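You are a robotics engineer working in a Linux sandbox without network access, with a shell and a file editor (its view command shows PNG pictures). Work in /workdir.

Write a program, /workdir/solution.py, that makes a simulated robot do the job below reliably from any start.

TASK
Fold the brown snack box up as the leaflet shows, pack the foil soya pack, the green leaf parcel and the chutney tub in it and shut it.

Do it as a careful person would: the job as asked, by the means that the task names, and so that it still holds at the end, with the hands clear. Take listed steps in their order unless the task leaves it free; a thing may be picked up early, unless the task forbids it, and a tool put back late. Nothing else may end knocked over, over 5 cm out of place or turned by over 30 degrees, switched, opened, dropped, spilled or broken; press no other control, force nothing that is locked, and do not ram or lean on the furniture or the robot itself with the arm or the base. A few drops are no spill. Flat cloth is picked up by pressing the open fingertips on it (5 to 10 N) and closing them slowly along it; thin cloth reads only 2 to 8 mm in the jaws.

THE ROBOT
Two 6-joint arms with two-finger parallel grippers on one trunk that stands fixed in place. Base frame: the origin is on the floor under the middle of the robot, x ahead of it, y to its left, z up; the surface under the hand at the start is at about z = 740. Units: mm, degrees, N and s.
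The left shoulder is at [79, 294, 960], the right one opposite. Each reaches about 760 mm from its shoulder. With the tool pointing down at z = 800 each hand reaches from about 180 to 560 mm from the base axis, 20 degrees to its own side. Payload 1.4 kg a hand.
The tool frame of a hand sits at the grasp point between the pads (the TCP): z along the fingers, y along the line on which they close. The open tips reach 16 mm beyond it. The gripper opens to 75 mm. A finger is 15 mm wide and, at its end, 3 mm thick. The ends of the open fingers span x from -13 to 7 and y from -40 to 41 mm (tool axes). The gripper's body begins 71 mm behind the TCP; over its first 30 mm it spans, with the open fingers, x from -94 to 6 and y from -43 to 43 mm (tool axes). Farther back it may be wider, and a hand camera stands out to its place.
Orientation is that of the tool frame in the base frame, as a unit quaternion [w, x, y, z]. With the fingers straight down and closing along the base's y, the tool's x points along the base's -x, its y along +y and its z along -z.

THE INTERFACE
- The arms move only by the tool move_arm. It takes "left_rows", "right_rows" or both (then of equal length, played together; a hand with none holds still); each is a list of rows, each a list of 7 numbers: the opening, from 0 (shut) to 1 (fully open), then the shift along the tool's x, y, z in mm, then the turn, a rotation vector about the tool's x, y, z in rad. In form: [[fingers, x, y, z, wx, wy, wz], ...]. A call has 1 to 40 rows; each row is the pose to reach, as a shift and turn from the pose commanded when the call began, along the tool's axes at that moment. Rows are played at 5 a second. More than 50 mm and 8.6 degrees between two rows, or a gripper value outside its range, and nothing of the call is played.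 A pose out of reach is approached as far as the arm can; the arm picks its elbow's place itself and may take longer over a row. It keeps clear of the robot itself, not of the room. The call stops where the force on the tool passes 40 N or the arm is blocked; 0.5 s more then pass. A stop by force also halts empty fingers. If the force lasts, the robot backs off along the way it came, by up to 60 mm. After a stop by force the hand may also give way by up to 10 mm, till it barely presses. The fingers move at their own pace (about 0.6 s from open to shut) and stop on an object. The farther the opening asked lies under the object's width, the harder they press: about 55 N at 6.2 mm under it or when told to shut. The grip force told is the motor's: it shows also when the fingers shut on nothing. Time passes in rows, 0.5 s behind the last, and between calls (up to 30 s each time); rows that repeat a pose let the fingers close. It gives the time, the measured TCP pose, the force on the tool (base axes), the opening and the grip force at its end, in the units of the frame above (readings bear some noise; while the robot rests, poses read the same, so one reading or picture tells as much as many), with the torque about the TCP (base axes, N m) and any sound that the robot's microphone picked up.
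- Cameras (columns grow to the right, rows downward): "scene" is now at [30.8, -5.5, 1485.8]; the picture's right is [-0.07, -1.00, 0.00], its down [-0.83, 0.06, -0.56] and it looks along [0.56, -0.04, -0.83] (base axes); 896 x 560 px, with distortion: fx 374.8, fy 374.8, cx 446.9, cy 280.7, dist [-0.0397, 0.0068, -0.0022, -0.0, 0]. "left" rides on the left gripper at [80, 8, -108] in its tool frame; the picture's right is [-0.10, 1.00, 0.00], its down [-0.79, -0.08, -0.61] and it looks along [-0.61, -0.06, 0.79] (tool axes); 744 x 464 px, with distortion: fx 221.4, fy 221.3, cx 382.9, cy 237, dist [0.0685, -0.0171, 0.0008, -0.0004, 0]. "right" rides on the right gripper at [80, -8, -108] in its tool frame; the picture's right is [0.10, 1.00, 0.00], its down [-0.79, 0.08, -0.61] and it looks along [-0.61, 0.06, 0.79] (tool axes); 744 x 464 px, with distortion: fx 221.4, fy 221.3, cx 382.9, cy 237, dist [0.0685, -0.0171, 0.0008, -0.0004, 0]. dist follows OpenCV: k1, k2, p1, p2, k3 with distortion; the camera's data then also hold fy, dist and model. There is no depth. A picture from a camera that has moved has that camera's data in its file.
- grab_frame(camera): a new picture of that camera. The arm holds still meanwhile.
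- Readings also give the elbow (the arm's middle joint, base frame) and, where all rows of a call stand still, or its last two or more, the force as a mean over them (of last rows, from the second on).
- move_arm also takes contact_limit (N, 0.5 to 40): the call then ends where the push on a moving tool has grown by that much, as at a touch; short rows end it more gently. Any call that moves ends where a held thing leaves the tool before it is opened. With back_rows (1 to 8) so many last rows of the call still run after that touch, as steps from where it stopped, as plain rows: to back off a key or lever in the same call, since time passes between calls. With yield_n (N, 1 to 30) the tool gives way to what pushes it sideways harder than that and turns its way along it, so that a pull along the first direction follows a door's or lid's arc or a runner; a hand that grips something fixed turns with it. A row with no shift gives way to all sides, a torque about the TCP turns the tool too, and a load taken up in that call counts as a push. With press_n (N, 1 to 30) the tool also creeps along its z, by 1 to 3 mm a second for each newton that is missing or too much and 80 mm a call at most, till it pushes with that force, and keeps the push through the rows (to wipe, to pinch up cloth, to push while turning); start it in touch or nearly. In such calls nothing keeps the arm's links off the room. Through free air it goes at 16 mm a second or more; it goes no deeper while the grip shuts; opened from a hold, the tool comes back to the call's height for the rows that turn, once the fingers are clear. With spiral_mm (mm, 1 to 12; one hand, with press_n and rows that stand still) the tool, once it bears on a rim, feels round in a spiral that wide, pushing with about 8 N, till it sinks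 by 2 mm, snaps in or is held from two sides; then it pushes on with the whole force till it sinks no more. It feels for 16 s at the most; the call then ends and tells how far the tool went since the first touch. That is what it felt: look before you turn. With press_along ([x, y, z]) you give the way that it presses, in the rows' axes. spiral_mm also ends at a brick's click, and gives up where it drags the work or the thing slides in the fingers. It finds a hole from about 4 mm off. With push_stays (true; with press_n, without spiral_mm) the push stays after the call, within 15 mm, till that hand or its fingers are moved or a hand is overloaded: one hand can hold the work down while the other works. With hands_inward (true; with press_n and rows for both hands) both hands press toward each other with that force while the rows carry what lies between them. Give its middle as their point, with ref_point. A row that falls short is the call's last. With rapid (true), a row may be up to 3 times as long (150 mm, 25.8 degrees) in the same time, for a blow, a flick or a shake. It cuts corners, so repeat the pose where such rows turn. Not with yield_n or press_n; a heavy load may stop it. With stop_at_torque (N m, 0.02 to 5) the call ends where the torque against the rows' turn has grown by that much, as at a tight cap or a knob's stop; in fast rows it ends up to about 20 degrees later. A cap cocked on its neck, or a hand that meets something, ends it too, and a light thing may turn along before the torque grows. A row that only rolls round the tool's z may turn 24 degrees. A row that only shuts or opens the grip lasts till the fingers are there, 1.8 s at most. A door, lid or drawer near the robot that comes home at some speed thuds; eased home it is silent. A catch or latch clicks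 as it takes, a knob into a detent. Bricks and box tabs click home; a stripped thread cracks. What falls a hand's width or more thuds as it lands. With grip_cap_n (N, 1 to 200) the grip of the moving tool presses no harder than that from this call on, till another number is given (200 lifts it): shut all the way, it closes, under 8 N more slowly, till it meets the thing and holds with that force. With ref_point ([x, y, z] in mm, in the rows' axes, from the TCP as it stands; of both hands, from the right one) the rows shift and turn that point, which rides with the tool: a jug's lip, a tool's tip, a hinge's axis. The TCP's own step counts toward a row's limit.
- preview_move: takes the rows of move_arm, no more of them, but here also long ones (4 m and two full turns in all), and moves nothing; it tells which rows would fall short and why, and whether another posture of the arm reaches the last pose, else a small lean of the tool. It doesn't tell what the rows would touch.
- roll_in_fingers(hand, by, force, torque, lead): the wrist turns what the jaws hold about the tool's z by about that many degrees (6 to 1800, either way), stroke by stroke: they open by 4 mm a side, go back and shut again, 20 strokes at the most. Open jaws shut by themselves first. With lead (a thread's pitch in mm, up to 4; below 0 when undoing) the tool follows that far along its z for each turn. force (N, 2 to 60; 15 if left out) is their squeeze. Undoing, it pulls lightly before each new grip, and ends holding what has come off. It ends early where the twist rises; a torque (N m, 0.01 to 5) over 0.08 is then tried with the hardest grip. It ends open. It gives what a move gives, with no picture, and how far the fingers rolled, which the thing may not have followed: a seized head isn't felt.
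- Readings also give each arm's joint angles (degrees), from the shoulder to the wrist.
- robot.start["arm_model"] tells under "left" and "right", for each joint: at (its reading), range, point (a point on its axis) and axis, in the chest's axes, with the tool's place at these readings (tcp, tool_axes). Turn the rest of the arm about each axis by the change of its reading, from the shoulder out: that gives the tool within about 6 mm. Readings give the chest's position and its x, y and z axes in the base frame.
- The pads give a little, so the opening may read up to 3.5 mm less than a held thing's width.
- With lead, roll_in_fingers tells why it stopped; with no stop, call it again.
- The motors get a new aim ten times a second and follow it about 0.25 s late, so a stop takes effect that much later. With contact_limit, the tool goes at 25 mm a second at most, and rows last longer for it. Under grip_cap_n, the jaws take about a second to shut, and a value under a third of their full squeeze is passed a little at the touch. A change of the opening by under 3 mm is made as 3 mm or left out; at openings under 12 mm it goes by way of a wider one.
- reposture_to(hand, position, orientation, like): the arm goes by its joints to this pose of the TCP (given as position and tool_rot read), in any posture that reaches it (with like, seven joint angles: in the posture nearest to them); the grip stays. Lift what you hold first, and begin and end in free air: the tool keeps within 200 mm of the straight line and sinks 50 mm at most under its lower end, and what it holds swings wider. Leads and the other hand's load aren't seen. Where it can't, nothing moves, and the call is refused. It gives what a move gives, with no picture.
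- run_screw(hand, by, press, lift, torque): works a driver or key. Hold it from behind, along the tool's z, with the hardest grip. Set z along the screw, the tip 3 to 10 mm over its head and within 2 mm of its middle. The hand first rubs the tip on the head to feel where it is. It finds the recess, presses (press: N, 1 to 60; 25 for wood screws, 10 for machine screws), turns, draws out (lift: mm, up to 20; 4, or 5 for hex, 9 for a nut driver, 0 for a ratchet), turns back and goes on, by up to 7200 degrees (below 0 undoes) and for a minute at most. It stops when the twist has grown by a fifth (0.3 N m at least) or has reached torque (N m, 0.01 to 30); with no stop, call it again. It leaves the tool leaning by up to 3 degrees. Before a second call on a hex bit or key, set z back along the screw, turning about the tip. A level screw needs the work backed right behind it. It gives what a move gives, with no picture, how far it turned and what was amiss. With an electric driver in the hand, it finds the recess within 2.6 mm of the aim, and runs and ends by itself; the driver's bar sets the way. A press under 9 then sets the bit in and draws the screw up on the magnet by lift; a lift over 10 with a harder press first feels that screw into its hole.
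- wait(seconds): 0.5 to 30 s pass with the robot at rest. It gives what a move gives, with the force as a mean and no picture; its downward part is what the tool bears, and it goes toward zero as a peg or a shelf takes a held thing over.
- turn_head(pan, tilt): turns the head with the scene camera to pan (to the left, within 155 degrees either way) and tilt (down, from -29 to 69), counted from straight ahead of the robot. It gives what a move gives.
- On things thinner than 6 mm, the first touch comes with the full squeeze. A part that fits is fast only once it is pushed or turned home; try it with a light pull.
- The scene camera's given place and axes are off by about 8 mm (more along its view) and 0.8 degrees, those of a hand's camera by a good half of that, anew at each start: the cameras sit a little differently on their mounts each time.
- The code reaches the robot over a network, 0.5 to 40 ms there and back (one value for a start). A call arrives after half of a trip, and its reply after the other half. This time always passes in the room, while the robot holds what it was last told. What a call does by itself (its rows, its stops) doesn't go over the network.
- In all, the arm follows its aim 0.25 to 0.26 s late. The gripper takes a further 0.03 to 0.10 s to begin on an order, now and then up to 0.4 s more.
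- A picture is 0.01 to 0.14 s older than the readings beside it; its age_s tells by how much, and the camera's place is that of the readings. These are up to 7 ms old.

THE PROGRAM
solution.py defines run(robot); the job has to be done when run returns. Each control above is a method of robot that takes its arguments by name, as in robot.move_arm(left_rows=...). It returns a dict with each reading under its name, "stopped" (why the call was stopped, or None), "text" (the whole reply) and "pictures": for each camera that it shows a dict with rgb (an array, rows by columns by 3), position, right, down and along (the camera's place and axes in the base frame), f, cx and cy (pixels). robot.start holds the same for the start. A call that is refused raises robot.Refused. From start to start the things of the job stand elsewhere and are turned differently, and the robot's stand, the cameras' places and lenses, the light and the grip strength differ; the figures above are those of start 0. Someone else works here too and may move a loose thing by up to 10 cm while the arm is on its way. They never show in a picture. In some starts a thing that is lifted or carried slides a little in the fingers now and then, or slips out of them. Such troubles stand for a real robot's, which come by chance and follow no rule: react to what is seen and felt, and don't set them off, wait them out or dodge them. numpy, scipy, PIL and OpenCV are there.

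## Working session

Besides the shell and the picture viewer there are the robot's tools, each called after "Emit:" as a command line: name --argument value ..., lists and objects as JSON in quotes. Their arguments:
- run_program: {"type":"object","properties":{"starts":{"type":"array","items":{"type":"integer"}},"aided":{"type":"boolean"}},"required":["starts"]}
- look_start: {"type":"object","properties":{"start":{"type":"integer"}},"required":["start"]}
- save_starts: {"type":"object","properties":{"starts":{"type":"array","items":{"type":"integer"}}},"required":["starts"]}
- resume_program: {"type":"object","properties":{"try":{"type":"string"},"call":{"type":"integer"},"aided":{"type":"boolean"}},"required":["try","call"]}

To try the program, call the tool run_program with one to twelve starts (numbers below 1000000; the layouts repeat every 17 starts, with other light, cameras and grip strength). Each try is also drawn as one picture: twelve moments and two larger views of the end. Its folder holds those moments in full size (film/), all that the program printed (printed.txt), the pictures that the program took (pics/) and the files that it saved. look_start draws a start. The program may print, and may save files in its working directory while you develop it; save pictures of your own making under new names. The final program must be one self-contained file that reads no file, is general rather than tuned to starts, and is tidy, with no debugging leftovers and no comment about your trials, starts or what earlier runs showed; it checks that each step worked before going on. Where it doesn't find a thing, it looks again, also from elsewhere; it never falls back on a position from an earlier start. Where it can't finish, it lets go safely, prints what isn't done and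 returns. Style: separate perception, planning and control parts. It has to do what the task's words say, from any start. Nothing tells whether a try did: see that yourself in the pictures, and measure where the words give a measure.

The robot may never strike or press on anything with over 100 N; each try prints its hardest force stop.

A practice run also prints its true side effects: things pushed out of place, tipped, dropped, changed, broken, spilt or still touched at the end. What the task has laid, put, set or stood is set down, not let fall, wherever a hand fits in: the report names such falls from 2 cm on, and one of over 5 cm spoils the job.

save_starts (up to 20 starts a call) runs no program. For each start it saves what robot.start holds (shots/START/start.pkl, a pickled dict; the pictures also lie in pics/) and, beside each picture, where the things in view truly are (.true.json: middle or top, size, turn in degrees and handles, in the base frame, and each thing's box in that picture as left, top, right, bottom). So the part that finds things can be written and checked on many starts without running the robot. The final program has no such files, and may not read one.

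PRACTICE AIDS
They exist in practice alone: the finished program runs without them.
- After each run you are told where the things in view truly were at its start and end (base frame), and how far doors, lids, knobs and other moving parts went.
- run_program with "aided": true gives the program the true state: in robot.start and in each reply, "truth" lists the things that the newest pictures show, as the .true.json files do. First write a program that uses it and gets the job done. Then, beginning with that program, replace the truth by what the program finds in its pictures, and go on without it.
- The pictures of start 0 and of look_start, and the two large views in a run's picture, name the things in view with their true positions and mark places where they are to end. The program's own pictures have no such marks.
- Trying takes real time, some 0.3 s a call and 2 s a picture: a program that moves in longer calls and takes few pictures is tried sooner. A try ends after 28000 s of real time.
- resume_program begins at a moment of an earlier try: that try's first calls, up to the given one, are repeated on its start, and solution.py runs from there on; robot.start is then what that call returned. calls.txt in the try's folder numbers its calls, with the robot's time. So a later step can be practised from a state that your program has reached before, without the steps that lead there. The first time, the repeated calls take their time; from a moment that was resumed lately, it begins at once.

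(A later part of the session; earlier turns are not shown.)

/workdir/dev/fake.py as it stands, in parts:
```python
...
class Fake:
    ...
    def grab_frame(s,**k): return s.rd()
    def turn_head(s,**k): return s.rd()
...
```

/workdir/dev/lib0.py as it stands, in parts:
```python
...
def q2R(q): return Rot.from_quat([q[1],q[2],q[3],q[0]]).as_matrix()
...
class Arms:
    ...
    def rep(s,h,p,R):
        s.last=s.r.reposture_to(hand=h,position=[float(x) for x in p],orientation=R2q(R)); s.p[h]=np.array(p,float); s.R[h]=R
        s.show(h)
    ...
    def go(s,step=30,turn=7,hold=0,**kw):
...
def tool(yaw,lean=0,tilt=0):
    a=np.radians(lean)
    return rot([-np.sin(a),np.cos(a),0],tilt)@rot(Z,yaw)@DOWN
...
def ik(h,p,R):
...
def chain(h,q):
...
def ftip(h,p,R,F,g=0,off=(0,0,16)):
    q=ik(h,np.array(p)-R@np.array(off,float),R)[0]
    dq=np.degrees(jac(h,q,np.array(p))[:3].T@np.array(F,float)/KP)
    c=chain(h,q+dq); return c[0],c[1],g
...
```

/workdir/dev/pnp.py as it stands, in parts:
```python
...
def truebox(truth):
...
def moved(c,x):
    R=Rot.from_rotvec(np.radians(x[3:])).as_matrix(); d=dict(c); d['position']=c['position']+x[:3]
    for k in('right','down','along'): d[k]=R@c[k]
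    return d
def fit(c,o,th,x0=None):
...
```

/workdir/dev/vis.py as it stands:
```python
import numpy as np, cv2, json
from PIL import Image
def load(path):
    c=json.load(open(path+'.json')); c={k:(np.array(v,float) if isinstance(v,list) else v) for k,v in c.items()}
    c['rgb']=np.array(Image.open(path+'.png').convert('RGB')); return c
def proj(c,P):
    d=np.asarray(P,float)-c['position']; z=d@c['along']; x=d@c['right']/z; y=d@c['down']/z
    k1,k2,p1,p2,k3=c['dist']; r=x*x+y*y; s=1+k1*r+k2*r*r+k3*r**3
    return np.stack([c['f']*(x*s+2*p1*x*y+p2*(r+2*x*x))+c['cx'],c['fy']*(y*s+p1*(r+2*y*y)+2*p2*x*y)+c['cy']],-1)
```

View /workdir/pics/a.png

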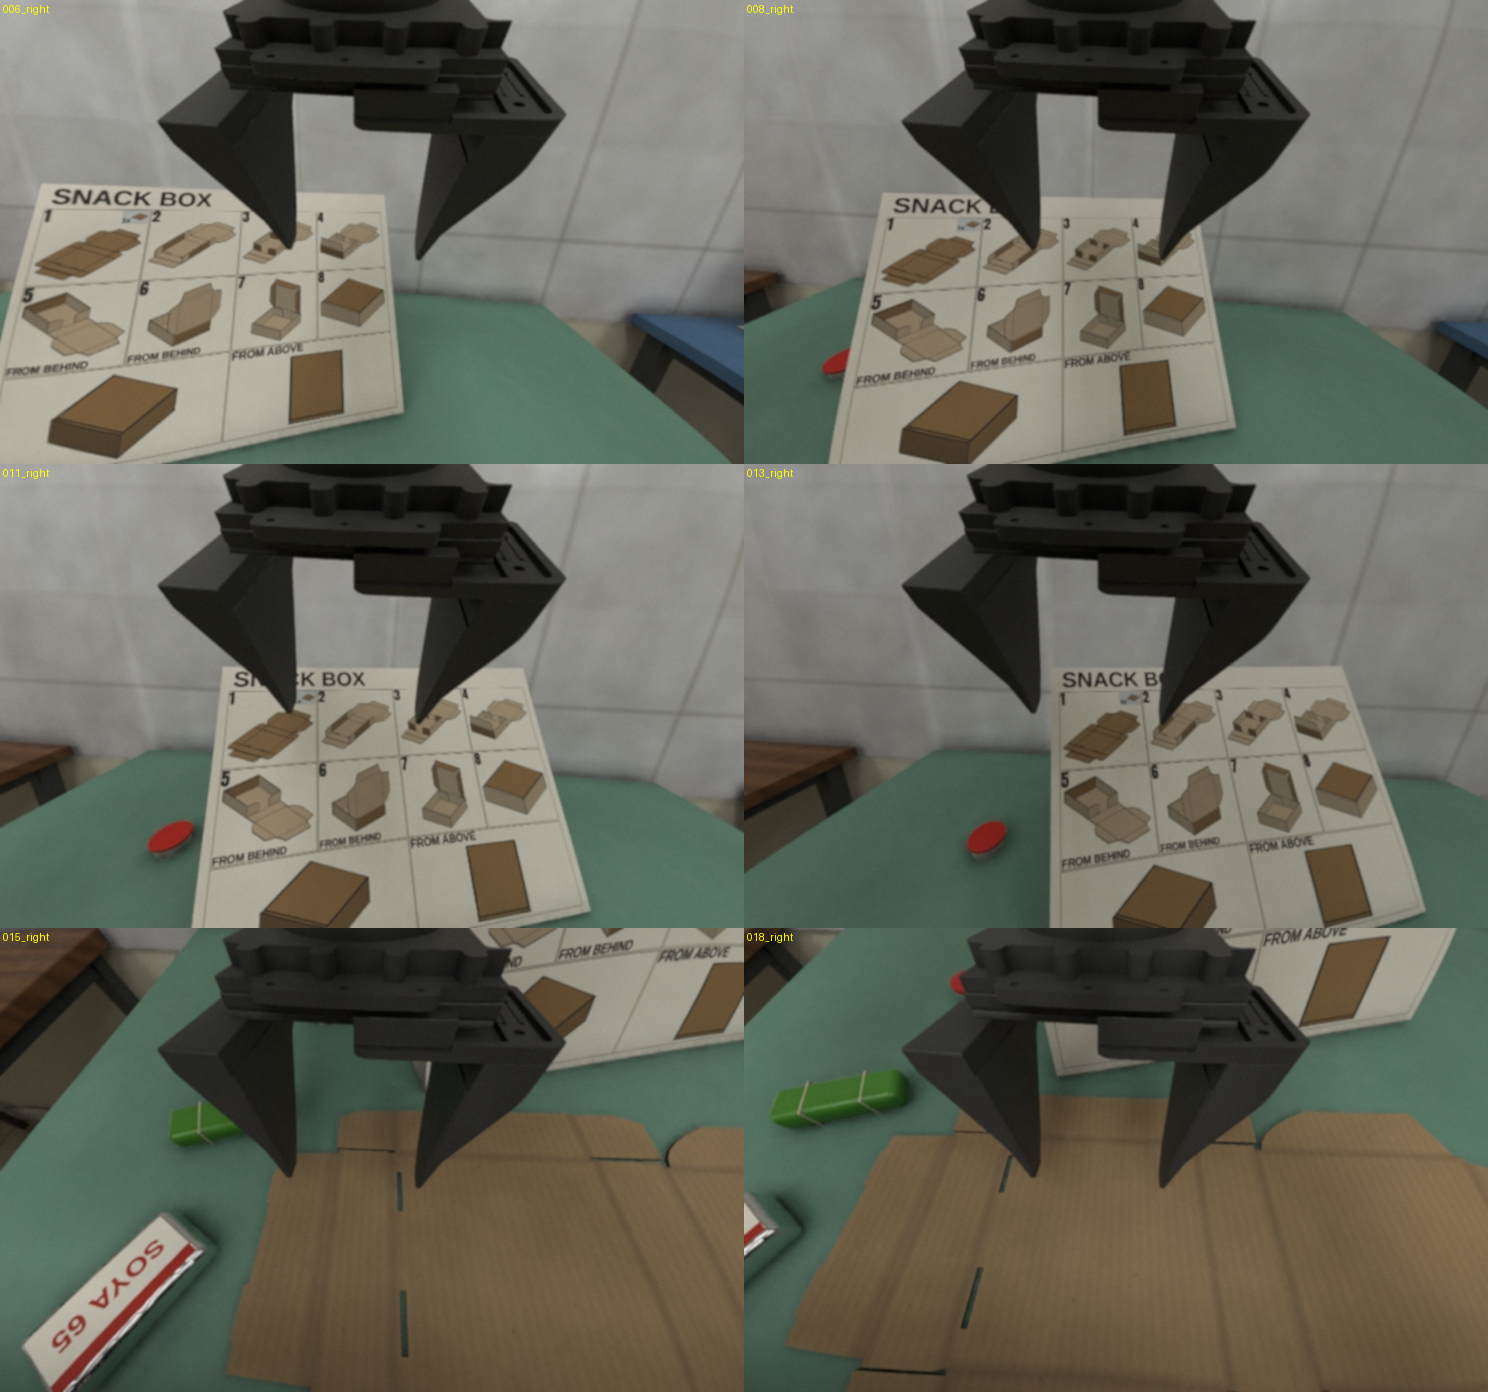

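```bash
cd /workdir/dev; python - <<'E'
from lib0 import *
from vis import *
ims=[]
for s,h in((1,'left'),(1,'right'),(5,'left'),(9,'right')):
    st=pickle.load(open(f'../shots/{s}/start.pkl','rb')); c=dict(st['pictures'][h]); c={k:(np.array(v,float) if isinstance(v,list) else v) for k,v in c.items()}
    p=np.array(st[h+'_position']);R=q2R(st[h+'_tool_rot'])
    im=cv2.resize(c['rgb'][180:300,290:480],None,fx=4,fy=4,interpolation=cv2.INTER_CUBIC)
    for y in(-37.5,37.5):
        for x,z in((6,16),(-6,16),(6,0),(6,-15),(6,-30)):
            u=(proj(c,p+R@[x,y,z])-[290,180]+.5)*4; cv2.circle(im,tuple(int(a) for a in u),2,(255,0,0),-1)
    ims.append(im)
Image.fromarray(np.vstack([np.hstack(ims[:2]),np.hstack(ims[2:])])).save('../pics/a.png')
for s in range(17):
    st=pickle.load(open(f'../shots/{s}/start.pkl','rb'));T=json.load(open(f'../shots/{s}/pics/000_scene.true.json'))['things']
    print(s,st['chest position'],[(t['name'][:5],t['centre'][:2],t['yaw'],t['size'],t['foot_top_z'][0]) for t in T if 'foot_top_z' in t])
E
```

```text
0 [0.0, 0.0, 960.1] [('brown', [456.0, -72.0], -165.0, [173.0, 183.0, 3.0], 740.0), ('foil ', [407.0, 190.0], 29.0, [106.0, 54.0, 21.0], 740.0), ('green', [540.0, 312.0], 55.0, [110.0, 40.0, 21.0], 740.0), ('chutn', [661.0, 146.0], -19.0, [48.0, 48.0, 21.0], 740.0)]
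1 [0.0, -0.0, 960.0] [('brown', [335.0, -58.0], 178.0, [173.0, 183.0, 3.0], 740.0), ('foil ', [301.0, 226.0], 67.0, [106.0, 54.0, 21.0], 740.0), ('green', [465.0, 278.0], -94.0, [110.0, 40.0, 21.0], 740.0), ('chutn', [539.0, 15.0], -43.0, [48.0, 48.0, 21.0], 740.0)]
2 [-0.1, 0.1, 960.0] [('brown', [430.0, -152.0], -173.0, [173.0, 183.0, 3.0], 740.0), ('foil ', [368.0, 249.0], -119.0, [106.0, 54.0, 21.0], 740.0), ('green', [537.0, 201.0], -10.0, [110.0, 40.0, 21.0], 740.0), ('chutn', [346.0, 126.0], 49.0, [48.0, 48.0, 21.0], 740.0)]
3 [-0.1, 0.1, 960.0] [('brown', [509.0, -126.0], 172.0, [173.0, 183.0, 3.0], 740.0), ('foil ', [446.0, 175.0], 6.0, [106.0, 54.0, 21.0], 740.0), ('green', [575.0, 243.0], 90.0, [110.0, 40.0, 21.0], 740.0), ('chutn', [635.0, 39.0], -131.0, [48.0, 48.0, 21.0], 740.0)]
4 [-0.1, 0.1, 959.9] [('brown', [296.0, -70.0], -179.0, [173.0, 183.0, 3.0], 740.0), ('foil ', [253.0, 212.0], 150.0, [106.0, 54.0, 21.0], 740.0), ('green', [410.0, 191.0], -70.0, [110.0, 40.0, 21.0], 740.0), ('chutn', [598.0, 119.0], -119.0, [48.0, 48.0, 21.0], 740.0)]
5 [-0.1, -0.1, 960.0] [('brown', [366.0, -126.0], 160.0, [173.0, 183.0, 3.0], 740.0), ('foil ', [597.0, 176.0], 158.0, [106.0, 54.0, 21.0], 740.0), ('green', [505.0, 283.0], -13.0, [110.0, 40.0, 21.0], 740.0), ('chutn', [414.0, 157.0], 177.0, [48.0, 48.0, 21.0], 740.0)]
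6 [0.1, 0.1, 960.0] [('brown', [414.0, -35.0], 146.0, [173.0, 183.0, 3.0], 740.0), ('foil ', [343.0, 250.0], 120.0, [106.0, 54.0, 21.0], 740.0), ('green', [519.0, 263.0], 127.0, [110.0, 40.0, 21.0], 740.0), ('chutn', [639.0, 199.0], -158.0, [48.0, 48.0, 21.0], 740.0)]
7 [-0.3, 0.0, 960.1] [('brown', [342.0, -2.0], -165.0, [173.0, 183.0, 3.0], 740.0), ('foil ', [311.0, 342.0], -113.0, [106.0, 54.0, 21.0], 740.0), ('green', [491.0, 335.0], 63.0, [110.0, 40.0, 21.0], 740.0), ('chutn', [460.0, 206.0], -74.0, [48.0, 48.0, 21.0], 740.0)]
8 [-0.1, 0.0, 960.1] [('brown', [531.0, -222.0], 171.0, [173.0, 183.0, 3.0], 740.0), ('foil ', [488.0, 217.0], 140.0, [106.0, 54.0, 21.0], 740.0), ('green', [473.0, 99.0], 20.0, [110.0, 40.0, 21.0], 740.0), ('chutn', [680.0, 16.0], -6.0, [48.0, 48.0, 21.0], 740.0), ('cup r', [415.0, 785.0], -90.0, [156.0, 156.0, 16.0], 740.0)]
9 [0.1, -0.1, 960.1] [('brown', [361.0, -145.0], -174.0, [173.0, 183.0, 3.0], 740.0), ('foil ', [330.0, 156.0], -90.0, [106.0, 54.0, 21.0], 740.0), ('green', [475.0, 150.0], -145.0, [110.0, 40.0, 21.0], 740.0), ('chutn', [551.0, 35.0], 130.0, [48.0, 48.0, 21.0], 740.0)]
10 [0.1, 0.0, 960.0] [('brown', [379.0, -263.0], -179.0, [173.0, 183.0, 3.0], 740.0), ('foil ', [356.0, 47.0], -158.0, [106.0, 54.0, 21.0], 740.0), ('green', [647.0, 34.0], 179.0, [110.0, 40.0, 21.0], 740.0), ('chutn', [605.0, -125.0], -160.0, [48.0, 48.0, 21.0], 740.0)]
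11 [-0.1, -0.1, 960.1] [('brown', [463.0, -282.0], -161.0, [173.0, 183.0, 3.0], 740.0), ('foil ', [497.0, 146.0], -157.0, [106.0, 54.0, 21.0], 740.0), ('green', [654.0, -138.0], 119.0, [110.0, 40.0, 21.0], 740.0), ('chutn', [614.0, 34.0], -17.0, [48.0, 48.0, 21.0], 740.0)]
12 [-0.0, 0.2, 960.1] [('brown', [428.0, -80.0], -160.0, [173.0, 183.0, 3.0], 740.0), ('foil ', [350.0, 213.0], 130.0, [106.0, 54.0, 21.0], 740.0), ('green', [532.0, 286.0], 82.0, [110.0, 40.0, 21.0], 740.0), ('chutn', [564.0, 158.0], -69.0, [48.0, 48.0, 21.0], 740.0)]
13 [-0.2, 0.1, 960.0] [('brown', [336.0, -7.0], 178.0, [173.0, 183.0, 3.0], 740.0), ('foil ', [253.0, 271.0], -18.0, [106.0, 54.0, 21.0], 740.0), ('green', [529.0, 103.0], 127.0, [110.0, 40.0, 21.0], 740.0), ('chutn', [552.0, -9.0], -69.0, [48.0, 48.0, 21.0], 740.0)]
14 [-0.2, 0.2, 959.9] [('brown', [436.0, -66.0], -179.0, [173.0, 183.0, 3.0], 740.0), ('foil ', [714.0, 96.0], -94.0, [106.0, 54.0, 21.0], 740.0), ('green', [485.0, 243.0], -139.0, [110.0, 40.0, 21.0], 740.0), ('chutn', [588.0, 93.0], -145.0, [48.0, 48.0, 21.0], 740.0)]
15 [0.1, 0.1, 960.0] [('brown', [455.0, -123.0], -146.0, [173.0, 183.0, 3.0], 740.0), ('foil ', [505.0, 159.0], -148.0, [106.0, 54.0, 21.0], 740.0), ('green', [645.0, 75.0], -101.0, [110.0, 40.0, 21.0], 740.0), ('chutn', [329.0, 118.0], 82.0, [48.0, 48.0, 21.0], 740.0)]
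16 [0.1, 0.0, 960.2] [('brown', [333.0, -147.0], -175.0, [173.0, 183.0, 3.0], 740.0), ('foil ', [468.0, 297.0], -61.0, [106.0, 54.0, 21.0], 740.0), ('green', [433.0, 158.0], -174.0, [110.0, 40.0, 21.0], 740.0), ('chutn', [271.0, 195.0], -94.0, [48.0, 48.0, 21.0], 740.0)]
```

View /workdir/pics/a.png

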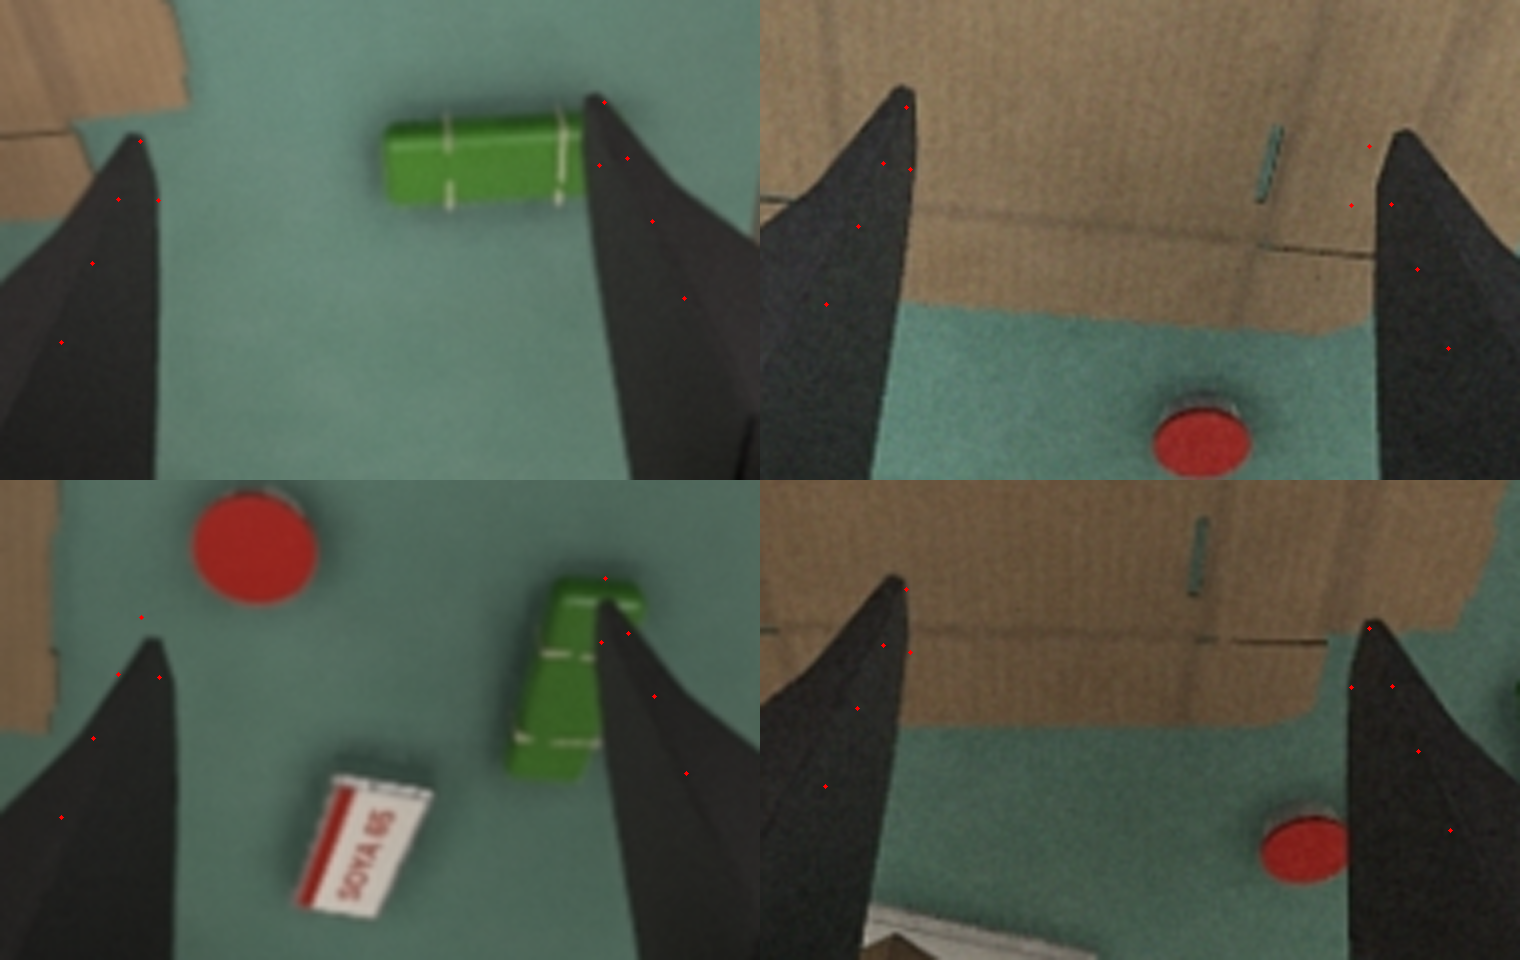

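```bash
cd /workdir/dev; cat > cal2.py <<'E'
from pnp import *
D=pickle.load(open('cal.pkl','rb'))
def grav(h,q):
    p,R,P,A=chain(h,q)
    C=[((P[1]+P[2])/2,1.4,2),((P[2]+P[3])/2,1.0,3),((P[3]+P[4])/2,.47,4),(P[4],.4,5),(P[4]+70*R[:,2],.7,6)]
    t=np.zeros(6)
    for c,m,n in C: t[:n]+=np.cross(A[:n],(c-P[:n])/1000)@[0,0,-9.81*m]
    return t
np.set_printoptions(precision=2)
for s,h in((13,'left'),(1,'right'),(7,'left')):
        S=D[s]
        sh=[x for x in S if x['cam']==h]
        def qs(x):
            out=[]
            for k in sh:
                c=k['pic'];p=np.array(k['r'][h+'_position']);R=q2R(k['r'][h+'_tool_rot']);q=ik(h,p,R)[0]
                R2=Rot.from_rotvec(np.radians(k['d'][3:])).as_matrix()@R@Rot.from_rotvec(np.radians(x[3:6])).as_matrix().T
                p2=c['position']+k['d'][:3]-R2@(R.T@(c['position']-p)+x[:3])
                out.append(ik(h,p2,R2)[0]-q)
            return np.array(out)
        res=lambda x:np.r_[(qs(x)-qs(x).mean(0)).ravel()/.3,x[:3]/3,x[3:]/.4]
        x=least_squares(res,np.zeros(6),loss='soft_l1').x; e=qs(x);print(s,h,x,e.mean(0))
        for k,d in zip(sh,e-e.mean(0)):
            q=ik(h,np.array(k['r'][h+'_position']),q2R(k['r'][h+'_tool_rot']))[0]
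            print(d,q.round().astype(int),grav(h,q)[1:5].round(1))
E
python cal2.py
```

```text
13 left [-0.28  3.16 -4.49  0.07  0.53 -0.08] [-0.95  1.81 -1.02  1.14 -0.27 -0.15]
[-0.42 -0.45  0.7  -0.51 -0.24 -0.36] [43 39 79 61 90 43] [10.3  5.   0.   0. ]
[-0.17 -0.2   0.13 -0.03  0.05 -0.3 ] [44 44 84 51 90 44] [10.6  4.7  0.   0. ]
[-0.17 -0.9   1.3  -0.97  0.01  0.31] [ 44  56  57  66  90 -35] [12.1  5.1  0.   0. ]
[-0.18  0.04  0.23 -0.18  0.28  0.45] [ 53  40  92  33 109 -30] [10.3  4.9  0.4 -0.2]
[ 0.02  0.82 -1.39  0.87  0.16  0.19] [ 49  53  67  73  75 -33] [11.4  4.6 -0.3  0.1]
[-0.39  1.02 -1.55  1.28 -0.54  0.17] [ 32  27 108  46  90  82] [ 8.2  4.4 -0.   0. ]
[ 0.58  0.18 -0.34  0.13 -0.14  0.11] [ 21  19 120  28  58   5] [7.3 4.5 0.3 0.2]
[ 0.89 -0.11 -0.01  0.27  0.93  0.03] [ 48  40  85  44  80 -80] [10.5  5.1  0.3  0.1]
[ 0.28 -0.1   0.34 -0.39 -0.41 -0.18] [ 40  35  97  30  93 -51] [ 9.8  5.   0.5 -0. ]
[-0.43 -0.29  0.59 -0.47 -0.1  -0.41] [43 40 78 62 90 43] [10.5  5.   0.  -0. ]
1 right [-3.23 -3.62  8.24 -0.31 -0.47  0.11] [-1.76  0.36 -1.01  3.07 -1.78 -0.38]
[ 0.22 -0.19  0.57 -0.99  0.4   0.53] [43 39 79 62 90 43] [10.3  5.   0.   0. ]
[-0.34  0.09 -0.03 -0.17 -0.1  -0.28] [44 44 84 51 90 44] [10.5  4.7  0.   0. ]
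[-0.47  1.19 -1.52  0.27 -0.96 -0.83] [ 44  56  57  66  90 -35] [12.1  5.1  0.  -0. ]
[ 0.15 -0.65  1.45 -0.61 -0.14  0.11] [ 53  40  92  33 109 -30] [10.3  4.9  0.4 -0.2]
[-0.04 -0.63  1.04 -1.04  0.38  0.72] [ 49  53  67  73  76 -33] [11.4  4.6 -0.3  0.1]
[-0.16  1.07 -1.69  0.93 -0.13 -0.59] [ 32  26 108  46  90  81] [ 8.2  4.4 -0.   0. ]
[ 0.22  0.32 -1.48  1.92  0.06 -0.38] [ 21  19 120  28  58   5] [7.3 4.6 0.3 0.2]
[ 0.05 -1.36  1.46  0.04  0.91  0.65] [ 48  39  85  44  80 -80] [10.4  5.1  0.3  0.1]
[ 0.18  0.22 -0.19  0.38 -0.84 -0.35] [ 40  35  97  29  93 -51] [ 9.8  5.   0.5 -0. ]
[ 0.18 -0.07  0.39 -0.73  0.41  0.43] [43 40 78 62 90 43] [10.4  5.   0.  -0. ]
7 left [ 2.91 -1.72 -2.48  0.14 -0.6   0.06] [-0.73  0.22  1.2  -0.86 -1.25  3.01]
[-0.27 -0.24  0.36 -0.29 -0.09 -0.05] [44 40 78 62 90 44] [10.4  5.   0.   0. ]
[-0.3  -0.09  0.06 -0.01 -0.11 -0.14] [44 44 83 52 90 44] [10.6  4.7  0.   0. ]
[-0.27  0.13  0.22 -0.02 -0.41 -0.54] [ 44  57  57  67  90 -35] [12.1  5.1  0.  -0. ]
[-0.5  -0.13  0.97 -0.77 -0.63 -1.19] [ 53  40  92  33 109 -30] [10.3  4.8  0.4 -0.2]
[ 1.62  1.1  -1.91  0.51  1.53  2.33] [ 49  53  67  73  76 -33] [11.4  4.6 -0.3  0.1]
[-0.06  0.28 -0.85  0.42 -0.07 -0.02] [ 32  26 108  46  89  81] [ 8.1  4.4 -0.   0. ]
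[ 0.25 -0.56 -0.27  0.46 -0.06  0.07] [ 21  19 120  27  58   5] [7.3 4.5 0.3 0.2]
[-0.3  -0.43  1.01 -0.12  0.18 -0.16] [ 48  40  85  44  80 -80] [10.5  5.1  0.3  0.1]
[ 0.1   0.18 -0.05  0.18 -0.31 -0.26] [ 40  34  97  30  93 -51] [ 9.8  5.   0.5 -0. ]
[-0.26 -0.25  0.46 -0.35 -0.02 -0.04] [44 40 78 62 91 43] [10.5  5.   0.  -0. ]
```

```bash
cd /workdir/dev; cat > fing.py <<'E'
from lib0 import *
from vis import *
from scipy.ndimage import map_coordinates
from scipy.optimize import least_squares
from pnp import moved
V=[]
for s in range(17):
  for h in('left','right'):
    st=pickle.load(open(f'../shots/{s}/start.pkl','rb')); c=dict(st['pictures'][h]); c={k:(np.array(v,float) if isinstance(v,list) else v) for k,v in c.items()}
    p=np.array(st[h+'_position']);R=q2R(st[h+'_tool_rot'])
    c['position']=R.T@(c['position']-p)
    for k in('right','down','along'): c[k]=R.T@c[k]
    c['F']=cv2.GaussianBlur(c['rgb'].astype(np.float32),(0,0),.7).max(2); V.append(c)
def model(m):
    P=[];Q=[]
    for s in(1,-1):
        pts=np.array([(6,m[3],-35),(6,m[2],-4),(6,m[1],15),(m[0],38.3,16),(m[0],39.7,16),(m[0],37.5,16),(m[4],37.5,16),(m[5],37.5,-20)])*[1,s,1]
        for a,b,n in((0,1,8),(1,2,8),(4,3,3),(5,6,5),(6,7,12)):
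            for t in np.linspace(.2,.8,n): P.append(pts[a]+t*(pts[b]-pts[a])); Q.append(s*(pts[b]-pts[a])*.01)
    return np.array(P),np.array(Q)
m=np.array([6,40.5,47,58,-6,-39.]); xs=np.zeros((len(V),6))
for rng in(16,10,6,4,4,4):
    P,Q=model(m);O=[]
    for i,c in enumerate(V):
        d=moved(c,xs[i]);uv=proj(d,P);t=proj(d,P+Q)-uv;t/=np.linalg.norm(t,axis=1)[:,None];n=t[:,::-1]*[-1,1]
        s=np.arange(-rng,rng+.1,.25);U=uv[:,None]+n[:,None]*s[None,:,None];F=map_coordinates(c['F'],[U[...,1],U[...,0]],order=3)
        G=np.gradient(F,axis=1);k=G.argmax(1);T=uv+n*s[k][:,None];O.append((T,n))
    def res(z):
        P=model(z[:6])[0];X_=z[6:].reshape(-1,6)
        return np.concatenate([np.r_[np.sum((proj(moved(c,x),P)-T)*n,1)/.5,x/[4,4,4,.4,.4,.4]] for c,x,(T,n) in zip(V,X_,O)])
    r=least_squares(res,np.r_[m,xs.ravel()],loss='soft_l1',max_nfev=12);m=r.x[:6];xs=r.x[6:].reshape(-1,6)
    print(m,np.median(abs(r.fun))*.5,xs.mean(0),xs.std(0))
print(np.median(r.fun.reshape(34,-1),0)*.5)
print(xs[[2,3,14,26]])
E
python fing.py
```

```text
[  5.6  42.   44.   55.9  -4.1 -31.7] 0.5337173422260664 [-0.2  0.1  0.6 -0.3  0.4 -0. ] [2.8 0.6 2.5 0.6 0.8 0.9]
[  7.4  42.   44.5  56.2  -5.2 -31.7] 0.2056149564249424 [ 0.1  0.3  1.7 -0.1  0.3 -0.1] [4.6 2.6 5.  0.3 0.3 0.4]
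[  7.6  42.1  44.6  56.6  -5.6 -31.3] 0.19438960916258802 [ 0.6  0.5  2.3 -0.1 -0.  -0. ] [4.7 3.4 5.3 0.3 0.2 0.2]
[  7.6  42.1  44.6  56.6  -5.6 -31.2] 0.23021616397876618 [ 0.7  0.5  2.3 -0.1 -0.  -0. ] [4.7 3.4 5.4 0.3 0.2 0.2]
[  7.6  42.1  44.6  56.6  -5.6 -31.2] 0.23410869294102454 [ 0.6  0.4  2.3 -0.1 -0.  -0. ] [4.7 3.4 5.3 0.3 0.3 0.3]
[  7.6  42.1  44.6  56.6  -5.7 -31.2] 0.23980965978590704 [ 0.6  0.4  2.4 -0.1 -0.  -0. ] [4.7 3.4 5.3 0.4 0.2 0.3]
[-0.3 -0.2 -0.   0.   0.2  0.3  0.4  0.5 -0.5 -0.5 -0.3 -0.2 -0.  -0.   0.2  0.2 -0.   0.   0.1 -0.  -0.2 -0.2 -0.  -0.   0.3  0.  -0.  -0.  -0.2 -0.  -0.  -0.   0.   0.2  0.2  0.2 -0.2 -0.1 -0.
  0.   0.2  0.3  0.4  0.5 -0.5 -0.5 -0.3 -0.2 -0.   0.   0.1  0.3 -0.1 -0.   0.  -0.  -0.1 -0.2 -0.  -0.   0.3  0.   0.  -0.  -0.  -0.  -0.   0.   0.   0.1  0.3  0.4  0.1  0.1  0.3 -0.1 -0.  -0. ]
[[ 3.4  1.3 -6.7 -0.2  0.1  0. ]
 [-3.1 -3.6  3.6 -0.5 -0.4 -0.2]
 [ 5.9 -4.1  1.5  0.2 -0.4  0. ]
 [ 0.6  5.2  2.5  0.4  0.3  0.3]]
```

```bash
cd /workdir/dev; cat > e6.py <<'E'
def run(robot):
    A=Arms(robot)
    PARK={'left':([230,430,980],tool(25)),'right':([230,-430,980],tool(-25))}
    for h in PARK: A.rep(h,*PARK[h])
    robot.turn_head(pan=0,tilt=60)
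    shots=[];touch=[]
    def snap(c):
        r=robot.grab_frame(camera=c); shots.append(dict(cam=c,pic=r['pictures'][c],r={k:v for k,v in A.last.items() if k!='pictures'},truth=r['truth'],cmd=(A.p.get(c),A.R.get(c))))
    snap('scene')
    rs=np.random.RandomState(1)
    for h,s in(('left',1),('right',-1)):
        L=[]
        while len(L)<36:
            p=np.array([rs.uniform(300,530),rs.uniform(-280,150),rs.uniform(800,860)]);yaw=rs.uniform(-150,150)
            R=tool(yaw,rs.uniform(0,360),rs.uniform(0,45)); c=p+R@[80,0,-108]; d=R@[-.3,0,.95]; g=c+d*(740-c[2])/d[2]
            if ik(h,p,R)[1]>8 and c[2]>890 and c[0]>250 and (p-R[:,2]*240)[0]>230 and abs(g[0]-436)<70 and -250<g[1]<0: L.append((yaw,p,R))
        for _,p,R in sorted(L,key=lambda a:a[0]):
            A.rep(h,p+[0,0,60],R); A.go(**{h:(p,R,1)},hold=1); snap(h); A.go(**{h:(p+[0,0,60],R,1)})
        A.rep(h,*PARK[h])
    snap('scene')
    for h,s in(('left',1),('right',-1)):
        for x,y,yaw in((350,0,0),(450,0,-70),(380,-60,-90),(400,80,30)):
            R=tool(s*yaw);p=np.array([x,s*y,743.])
            A.rep(h,p+[0,0,70],R)
            for F in(8,16,28):
                A.go(**{h:ftip(h,p,R,[0,0,-F],0)},step=8,hold=2); touch.append((h,F,{k:v for k,v in A.last.items() if k!='pictures'}))
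            A.go(**{h:(p+[0,0,70],R,0)},step=10)
        A.rep(h,*PARK[h])
    pickle.dump((shots,touch),open('shots.pkl','wb'))
E
cat lib0.py e6.py > ../solution.py
```

```text
(no output)
```

Emit:
run_program --starts '[14,31]' --aided true

```text
start 14: the program ran to its end; ended at 327 s after 337 calls; force stops 0; side effects: none; picture: runs/013_start14/film.png
truly, at the start (base frame, mm): brown snack box middle [436.0, -66.0, 741.0], turned -179.0 degrees; foil soya pack middle [714.0, 96.0, 750.0], turned -94.0 degrees; brown snack box inside top [436.0, -67.0, 743.0], turned -179.0 degrees; green leaf parcel middle [485.0, 243.0, 750.0], turned -139.0 degrees; chutney tub middle [588.0, 93.0, 750.0], turned -145.0 degrees; brown snack box right side middle [323.0, -68.0, 741.0], turned to 0.0 degrees (shut 90.0, open 0.0); brown snack box right front ear middle [320.0, 49.0, 741.0], turned to -0.0 degrees (shut 90.0, open 0.0); brown snack box right back ear middle [326.0, -186.0, 741.0], turned to 0.0 degrees (shut 90.0, open 0.0); brown snack box inner wall middle [432.0, 112.0, 741.0], turned to -0.0 degrees (shut 90.0, open 0.0); brown snack box wall top middle [432.0, 83.0, 741.0], turned to -0.0 degrees (shut 90.0, open 0.0); brown snack box front wall middle [433.0, 53.0, 741.0], turned to -0.0 degrees (shut 90.0, open 0.0); brown snack box back wall middle [439.0, -184.0, 741.0], turned to -0.0 degrees (shut 90.0, open 0.0); brown snack box right lid wing middle [340.0, -303.0, 741.0], turned to 0.0 degrees (shut 90.0, open 0.0); brown snack box lid middle [442.0, -297.0, 741.0], turned to 0.0 degrees (shut 90.0, open 0.0); brown snack box left front ear middle [546.0, 55.0, 741.0], turned to -0.0 degrees (shut 90.0, open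 0.0); brown snack box left side middle [549.0, -63.0, 741.0], turned to 0.0 degrees (shut 90.0, open 0.0)
truly, at the end (base frame, mm): brown snack box middle [434.0, -64.0, 741.0], turned -178.0 degrees; foil soya pack middle [714.0, 96.0, 750.0], turned -94.0 degrees; brown snack box inside top [434.0, -66.0, 743.0], turned -178.0 degrees; green leaf parcel middle [485.0, 243.0, 750.0], turned -139.0 degrees; chutney tub middle [588.0, 93.0, 750.0], turned -145.0 degrees; brown snack box right lid wing middle [338.0, -302.0, 742.0], turned to 0.0 degrees (shut 90.0, open 0.0); brown snack box lid flap middle [444.0, -404.0, 741.0], turned to 0.0 degrees (shut 90.0, open 0.0); brown snack box lid middle [441.0, -295.0, 741.0], turned to -0.0 degrees (shut 90.0, open 0.0); brown snack box right back ear middle [325.0, -185.0, 742.0], turned to 0.0 degrees (shut 90.0, open 0.0); brown snack box back wall middle [438.0, -182.0, 741.0], turned to 0.0 degrees (shut 90.0, open 0.0); brown snack box left lid wing middle [544.0, -296.0, 741.0], turned to 0.0 degrees (shut 90.0, open 0.0); brown snack box inner wall middle [429.0, 113.0, 742.0], turned to 0.1 degrees (shut 90.0, open 0.0); brown snack box right side middle [321.0, -67.0, 742.0], turned to 0.0 degrees (shut 90.0, open 0.0); brown snack box right front ear middle [318.0, 50.0, 742.0], turned to 0.0 degrees (shut 90.0, open 0.0)
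truly, parts that move: brown snack box right side turns from 90 (shut) to 0 (open) degrees: 0 at the start, 0 to 0 on the way, 0 at the end; brown snack box right front ear turns from 90 (shut) to 0 (open) degrees: -0 at the start, -0 to -0 on the way, 0 at the end; brown snack box right back ear turns from 90 (shut) to 0 (open) degrees: 0 at the start, 0 to 0 on the way, 0 at the end; brown snack box inner wall turns from 90 (shut) to 0 (open) degrees: -0 at the start, -0 to 0.2 on the way, 0.1 at the end; brown snack box wall top turns from 90 (shut) to 0 (open) degrees: -0 at the start, -0.2 to 0.2 on the way, 0.2 at the end; brown snack box front wall turns from 90 (shut) to 0 (open) degrees: -0 at the start, -0 to -0 on the way, 0 at the end; brown snack box back wall turns from 90 (shut) to 0 (open) degrees: -0 at the start, -0 to -0 on the way, 0 at the end; brown snack box right lid wing turns from 90 (shut) to 0 (open) degrees: 0 at the start, 0 to 0 on the way, 0 at the end

start 31: the program ran to its end; ended at 332 s after 337 calls; force stops 0; side effects: none; picture: runs/013_start31/film.png
truly, at the start (base frame, mm): brown snack box middle [436.0, -66.0, 741.0], turned -179.0 degrees; foil soya pack middle [714.0, 96.0, 750.0], turned -94.0 degrees; brown snack box inside top [436.0, -67.0, 743.0], turned -179.0 degrees; green leaf parcel middle [485.0, 243.0, 750.0], turned -139.0 degrees; chutney tub middle [588.0, 93.0, 750.0], turned -145.0 degrees; brown snack box right front ear middle [320.0, 49.0, 741.0], turned to -0.0 degrees (shut 90.0, open 0.0); brown snack box inner wall middle [432.0, 112.0, 741.0], turned to -0.0 degrees (shut 90.0, open 0.0); brown snack box wall top middle [432.0, 83.0, 741.0], turned to -0.0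 degrees (shut 90.0, open 0.0); brown snack box right side middle [323.0, -68.0, 741.0], turned to 0.0 degrees (shut 90.0, open 0.0); brown snack box front wall middle [433.0, 53.0, 741.0], turned to -0.0 degrees (shut 90.0, open 0.0); brown snack box right back ear middle [326.0, -186.0, 741.0], turned to 0.0 degrees (shut 90.0, open 0.0); brown snack box back wall middle [439.0, -184.0, 741.0], turned to -0.0 degrees (shut 90.0, open 0.0); brown snack box left front ear middle [546.0, 55.0, 741.0], turned to -0.0 degrees (shut 90.0, open 0.0); brown snack box right lid wing middle [340.0, -303.0, 741.0], turned to 0.0 degrees (shut 90.0, open 0.0); brown snack box left side middle [549.0, -63.0, 741.0], turned to 0.0 degrees (shut 90.0, open 0.0); brown snack box lid middle [442.0, -297.0, 741.0], turned to 0.0 degrees (shut 90.0, open 0.0)
truly, at the end (base frame, mm): brown snack box middle [435.0, -65.0, 741.0], turned -178.0 degrees; foil soya pack middle [714.0, 96.0, 750.0], turned -94.0 degrees; brown snack box inside top [435.0, -67.0, 743.0], turned -178.0 degrees; green leaf parcel middle [485.0, 243.0, 750.0], turned -139.0 degrees; chutney tub middle [588.0, 93.0, 750.0], turned -145.0 degrees; brown snack box right lid wing middle [339.0, -303.0, 742.0], turned to 0.0 degrees (shut 90.0, open 0.0); brown snack box lid flap middle [445.0, -405.0, 742.0], turned to 0.0 degrees (shut 90.0, open 0.0); brown snack box lid middle [442.0, -296.0, 741.0], turned to -0.0 degrees (shut 90.0, open 0.0); brown snack box right back ear middle [325.0, -186.0, 742.0], turned to 0.0 degrees (shut 90.0, open 0.0); brown snack box back wall middle [438.0, -183.0, 741.0], turned to 0.0 degrees (shut 90.0, open 0.0); brown snack box left lid wing middle [544.0, -297.0,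 742.0], turned to 0.0 degrees (shut 90.0, open 0.0); brown snack box inner wall middle [430.0, 112.0, 742.0], turned to 0.2 degrees (shut 90.0, open 0.0); brown snack box right side middle [322.0, -68.0, 742.0], turned to 0.0 degrees (shut 90.0, open 0.0)
truly, parts that move: brown snack box right front ear turns from 90 (shut) to 0 (open) degrees: -0 at the start, -0 to -0 on the way, 0 at the end; brown snack box inner wall turns from 90 (shut) to 0 (open) degrees: -0 at the start, -0 to 0.2 on the way, 0.2 at the end; brown snack box wall top turns from 90 (shut) to 0 (open) degrees: -0 at the start, -0.2 to 0.2 on the way, 0.2 at the end; brown snack box right side turns from 90 (shut) to 0 (open) degrees: 0 at the start, 0 to 0 on the way, 0 at the end; brown snack box front wall turns from 90 (shut) to 0 (open) degrees: -0 at the start, -0 to -0 on the way, 0 at the end; brown snack box right back ear turns from 90 (shut) to 0 (open) degrees: 0 at the start, 0 to 0 on the way, 0 at the end; brown snack box back wall turns from 90 (shut) to 0 (open) degrees: -0 at the start, -0 to -0 on the way, 0 at the end; brown snack box left front ear turns from 90 (shut) to 0 (open) degrees: -0 at the start, -0 to -0 on the way, 0 at the end
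```

```bash
cd /workdir/dev; cat > cal3.py <<'E'
from pnp import *
out={}
for s in(14,31):
    S,touch=pickle.load(open(f'../runs/013_start{s}/shots.pkl','rb')); o,th=truebox(sum([x['truth'] for x in S],[]))
    for h in('left','right'):
        sh=[x for x in S if x['cam']==h]
        for k in sh:
            k['p']=np.array(k['r'][h+'_position']);k['R']=q2R(k['r'][h+'_tool_rot']);k['q']=ik(h,k['p'],k['R'])[0]
        def pred(k,x):
            c=k['pic'];p2,R2=chain(h,k['q']+x[:6])[:2]
            cp=p2+R2@(k['R'].T@(c['position']-k['p'])+x[6:9]); dR=R2@Rot.from_rotvec(np.radians(x[9:12])).as_matrix()@k['R'].T
            return np.r_[cp-c['position'],np.degrees(Rot.from_matrix(dR).as_rotvec())]
        x=np.zeros(12)
        for it in range(2):
            for k in sh:
                k['d'],r=fit(k['pic'],o,th,pred(k,x))[:2];k['n']=np.sum(abs(r)<1)
            x=least_squares(lambda x:np.r_[np.ravel([(pred(k,x)-k['d'])*[1,1,1,3,3,3] for k in sh]),x[:6]/4,x[6:9]/4,x[9:]/.4],x,loss='soft_l1').x
        print(s,h,x,[int(k['n']) for k in sh])
        for k in sh: del k['pic']['rgb']
        out[s,h]=([k for k in sh if k['n']>90],[t for t in touch if t[0]==h])
pickle.dump(out,open('cal3.pkl','wb'))
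E
python cal3.py; cat > cal4.py <<'E'
from pnp import *
D=pickle.load(open('cal3.pkl','rb'))
np.set_printoptions(precision=2)
def grav(h,q):
    p,R,P,A=chain(h,q)
    C=[((P[1]+P[2])/2,1.4,2),((P[2]+P[3])/2,1.0,3),((P[3]+P[4])/2,.47,4),(P[4],.4,5),(P[4]+70*R[:,2]+20*R[:,0],.7,6)]
    t=np.zeros(6)
    for c,m,n in C: t[:n]+=np.cross(A[:n],(c-P[:n])/1000)@[0,0,-9.81*m]
    return t
def basis(h,q,pt,fr):
    p,R,P,A=chain(h,q); J=np.hstack([np.radians(np.cross(A,pt-P)),A]).T
    B={'off':J}
    B['sin1']=np.hstack([J*np.sin(np.radians(q)),J*np.cos(np.radians(q))])
    for n in(2,3,5): B[f'sin{n}']=np.hstack([J*np.sin(np.radians(n*q)),J*np.cos(np.radians(n*q))])
    g=grav(h,q); B['flexA']=(J*g)[:,:3]/10;B['flexW']=(J*g)[:,3:];B['back']=J*np.tanh(g/.1);B['fric']=J*fr
    F=[]
    for i in range(5):
        a=A[i]; b=[A[1],P[2]-P[1],P[3]-P[2],A[4],A[5]][i]; b=b/np.linalg.norm(b); F.append((P[i+1],np.stack([a,b,np.cross(a,b)])))
    B['len']=np.hstack([np.vstack([f.T,0*f]) for _,f in F]); B['tilt']=np.hstack([np.hstack([np.radians(np.cross(f,pt-o)),f]).T for o,f in F])
    B['baseT']=np.eye(6)[:,:3];B['baseR']=np.hstack([np.radians(np.cross(np.eye(3),pt-P[0])),np.eye(3)]).T
    B['mT']=np.vstack([R,0*R]);B['mR']=np.vstack([0*R,R])
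    return B
sets=[]
for (s,h),(sh,touch) in D.items():
    def pred(k,x):
        c=k['pic'];p2,R2=chain(h,k['q']+x[:6])[:2]
        cp=p2+R2@(k['R'].T@(c['position']-k['p'])+x[6:9]); dR=R2@Rot.from_rotvec(np.radians(x[9:12])).as_matrix()@k['R'].T
        return np.r_[cp-c['position'],np.degrees(Rot.from_matrix(dR).as_rotvec())]
    x=least_squares(lambda x:np.r_[np.ravel([(pred(k,x)-k['d'])*[1,1,1,3,3,3] for k in sh]),x[:6]/4,x[6:9]/4,x[9:]/.4],np.zeros(12)).x
    y=np.array([k['d']-pred(k,x) for k in sh]);print(s,h,y.std(0))
    Bs=[basis(h,k['q'],k['pic']['position'],(k['q']-ik(h,*k['cmd'])[0])) for k in sh]
    K={n:(lambda M:M@M.T)(np.vstack([b[n] for b in Bs])) for n in Bs[0]}
    K['nT']=np.diag(np.tile([1,1,1,0,0,0.],len(sh)));K['nR']=np.diag(np.tile([0,0,0,1,1,1.],len(sh)))
    sets.append((K,y.ravel()))
from scipy.optimize import minimize
N=list(sets[0][0]); fixed={'off':2,'mT':4,'mR':.4}
def nll(l):
    t=0;g=np.zeros(len(N))
    for K,y in sets:
        C=sum(fixed.get(n,np.exp(a))**2*K[n] for n,a in zip(N,l));Ci=np.linalg.inv(C);al=Ci@y;t+=y@al+np.linalg.slogdet(C)[1]
        g+=[0 if n in fixed else 2*np.exp(2*a)*np.sum((Ci-np.outer(al,al))*K[n]) for n,a in zip(N,l)]
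    return t,g
r=minimize(nll,np.full(len(N),-1.),jac=True,method='L-BFGS-B',bounds=[(-5,3)]*len(N))
print({n:round(float(np.exp(a)),2) for n,a in zip(N,r.x) if n not in fixed})
for (s,h),(sh,touch) in D.items():
    print(s,h,[ (F,round(r[h+'_position'][2]+16*q2R(r[h+'_tool_rot'])[2,2].item()-743,1),r[h+'_ft_force'][2]) for _,F,r in touch][:6])
    E=np.array([k['q']-ik(h,*k['cmd'])[0] for k in sh]);print(E.min(0),E.max(0))
E
python cal4.py
```

```text
14 left [0. 0. 0. 0. 0. 0. 0. 0. 0. 0. 0. 0.] [1, 0, 1, 9, 1, 0, 11, 9, 12, 5, 13, 5, 2, 12, 2, 0, 11, 7, 8, 2, 5, 1, 2, 12, 0, 14, 0, 0, 6, 5, 13, 6, 0, 0, 7, 5]
14 right [0. 0. 0. 0. 0. 0. 0. 0. 0. 0. 0. 0.] [3, 2, 9, 8, 8, 2, 4, 16, 30, 16, 10, 6, 14, 0, 1, 20, 12, 4, 10, 21, 19, 20, 13, 23, 8, 24, 17, 0, 25, 10, 32, 13, 29, 10, 11, 2]
31 left [0. 0. 0. 0. 0. 0. 0. 0. 0. 0. 0. 0.] [1, 1, 0, 0, 1, 0, 6, 2, 1, 0, 9, 2, 2, 9, 1, 0, 9, 6, 6, 4, 5, 1, 11, 12, 0, 15, 7, 9, 1, 0, 8, 4, 0, 3, 6, 3]
31 right [0. 0. 0. 0. 0. 0. 0. 0. 0. 0. 0. 0.] [0, 2, 1, 7, 15, 1, 8, 1, 7, 35, 30, 6, 6, 6, 8, 16, 5, 2, 0, 2, 16, 32, 21, 22, 1, 26, 8, 1, 26, 4, 19, 4, 29, 10, 1, 2]
14 left nan
numpy/_core/_methods.py:222: RuntimeWarning: Degrees of freedom <= 0 for slice
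  ret = _var(a, axis=axis, dtype=dtype, out=out, ddof=ddof,
numpy/_core/_methods.py:180: RuntimeWarning: invalid value encountered in divide
  arrmean = um.true_divide(arrmean, div, out=arrmean,
numpy/_core/_methods.py:214: RuntimeWarning: invalid value encountered in scalar divide
  ret = ret.dtype.type(ret / rcount)
Traceback (most recent call last):
  File "/workdir/dev/cal4.py", line 32, in <module>
    K={n:(lambda M:M@M.T)(np.vstack([b[n] for b in Bs])) for n in Bs[0]}
                                                                  ~~^^^
IndexError: list index out of range
```

```bash
cd /workdir/dev; sed -i 's/fit(k\[.pic.\],o,th,pred(k,x))/fit(k["pic"],o,th,pred(k,x)+[1,0,0,0,0,0])/' cal3.py; python cal3.py; python cal4.py
```

```text
14 left [-0.7  2.5 -3.9  5.7  1.3 -1.3  7.3 -1.3 -2.4 -0.  -0.6  0.1] [81, 116, 131, 102, 114, 105, 140, 82, 113, 97, 130, 109, 136, 93, 140, 206, 65, 52, 109, 206, 196, 154, 168, 198, 185, 172, 139, 182, 166, 99, 199, 104, 112, 149, 106, 71]
14 right [-1.2 -0.2  0.9 -0.8 -2.   0.9 -0.6 -1.1  0.4 -0.1 -0.1  0. ] [83, 80, 97, 93, 100, 121, 93, 98, 107, 112, 154, 104, 137, 122, 100, 153, 156, 121, 155, 162, 144, 122, 132, 98, 74, 107, 109, 84, 96, 102, 119, 78, 119, 82, 131, 76]
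31 left [-0.7  2.5 -3.7  5.3  1.3 -1.1 -4.1 -1.  -0.5  0.1 -0.3  0. ] [73, 114, 107, 90, 111, 96, 109, 74, 100, 77, 92, 105, 122, 87, 137, 201, 47, 50, 98, 185, 181, 139, 168, 189, 176, 165, 134, 161, 147, 94, 159, 89, 98, 130, 105, 60]
31 right [-1.1 -0.3  0.7 -0.4 -1.9  0.9 -4.8  0.6  3.7 -0.1  0.1 -0. ] [92, 88, 102, 100, 101, 117, 88, 104, 106, 106, 140, 105, 132, 124, 98, 151, 152, 119, 153, 160, 140, 119, 129, 91, 69, 107, 115, 81, 94, 94, 116, 78, 121, 82, 122, 74]
14 left [3.11 3.19 3.38 0.48 0.47 0.36]
14 right [4.71 2.86 1.89 0.51 0.76 0.5 ]
31 left [3.42 5.5  4.29 0.79 0.95 0.68]
31 right [4.6  3.26 1.85 0.49 0.58 0.53]
{'sin1': 0.01, 'sin2': 0.13, 'sin3': 0.01, 'sin5': 0.01, 'flexA': 0.01, 'flexW': 0.01, 'back': 0.01, 'fric': 0.11, 'len': 1.88, 'tilt': 0.01, 'baseT': 5.23, 'baseR': 0.35, 'nT': 3.45, 'nR': 0.59}
14 left [(8, -0.5, 7.5), (16, -2.1, 14.5), (28, -4.9, 25.7), (8, -1.1, 8.5), (16, -3.7, 14.9), (28, -7.0, 25.8)]
[-0.26 -1.49 -1.81 -0.67 -0.66 -0.49] [0.34 2.28 0.84 1.84 0.6  0.63]
14 right [(8, 1.5, 8.3), (16, 0.6, 16.2), (28, -1.0, 27.3), (8, 2.9, 9.0), (16, 1.7, 16.4), (28, -0.3, 27.5)]
[-0.32 -1.35 -1.55 -0.56 -0.63 -0.43] [ 0.37 -0.08  0.49  0.96  0.84  0.68]
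31 left [(8, -0.5, 7.2), (16, -2.1, 14.6), (28, -4.3, 26.7), (8, -1.3, 8.5), (16, -3.6, 16.8), (28, -6.8, 25.3)]
[-0.2  -1.34 -2.19 -0.57 -0.59 -0.43] [0.29 2.26 0.7  1.85 0.6  0.55]
31 right [(8, 1.7, 8.5), (16, 0.5, 16.7), (28, -1.0, 27.0), (8, 3.2, 8.3), (16, 1.8, 17.5), (28, -1.5, 28.1)]
[-0.21 -1.53 -1.08 -0.35 -0.6  -0.19] [ 0.29 -0.35  0.45  0.69  0.7   0.61]
```

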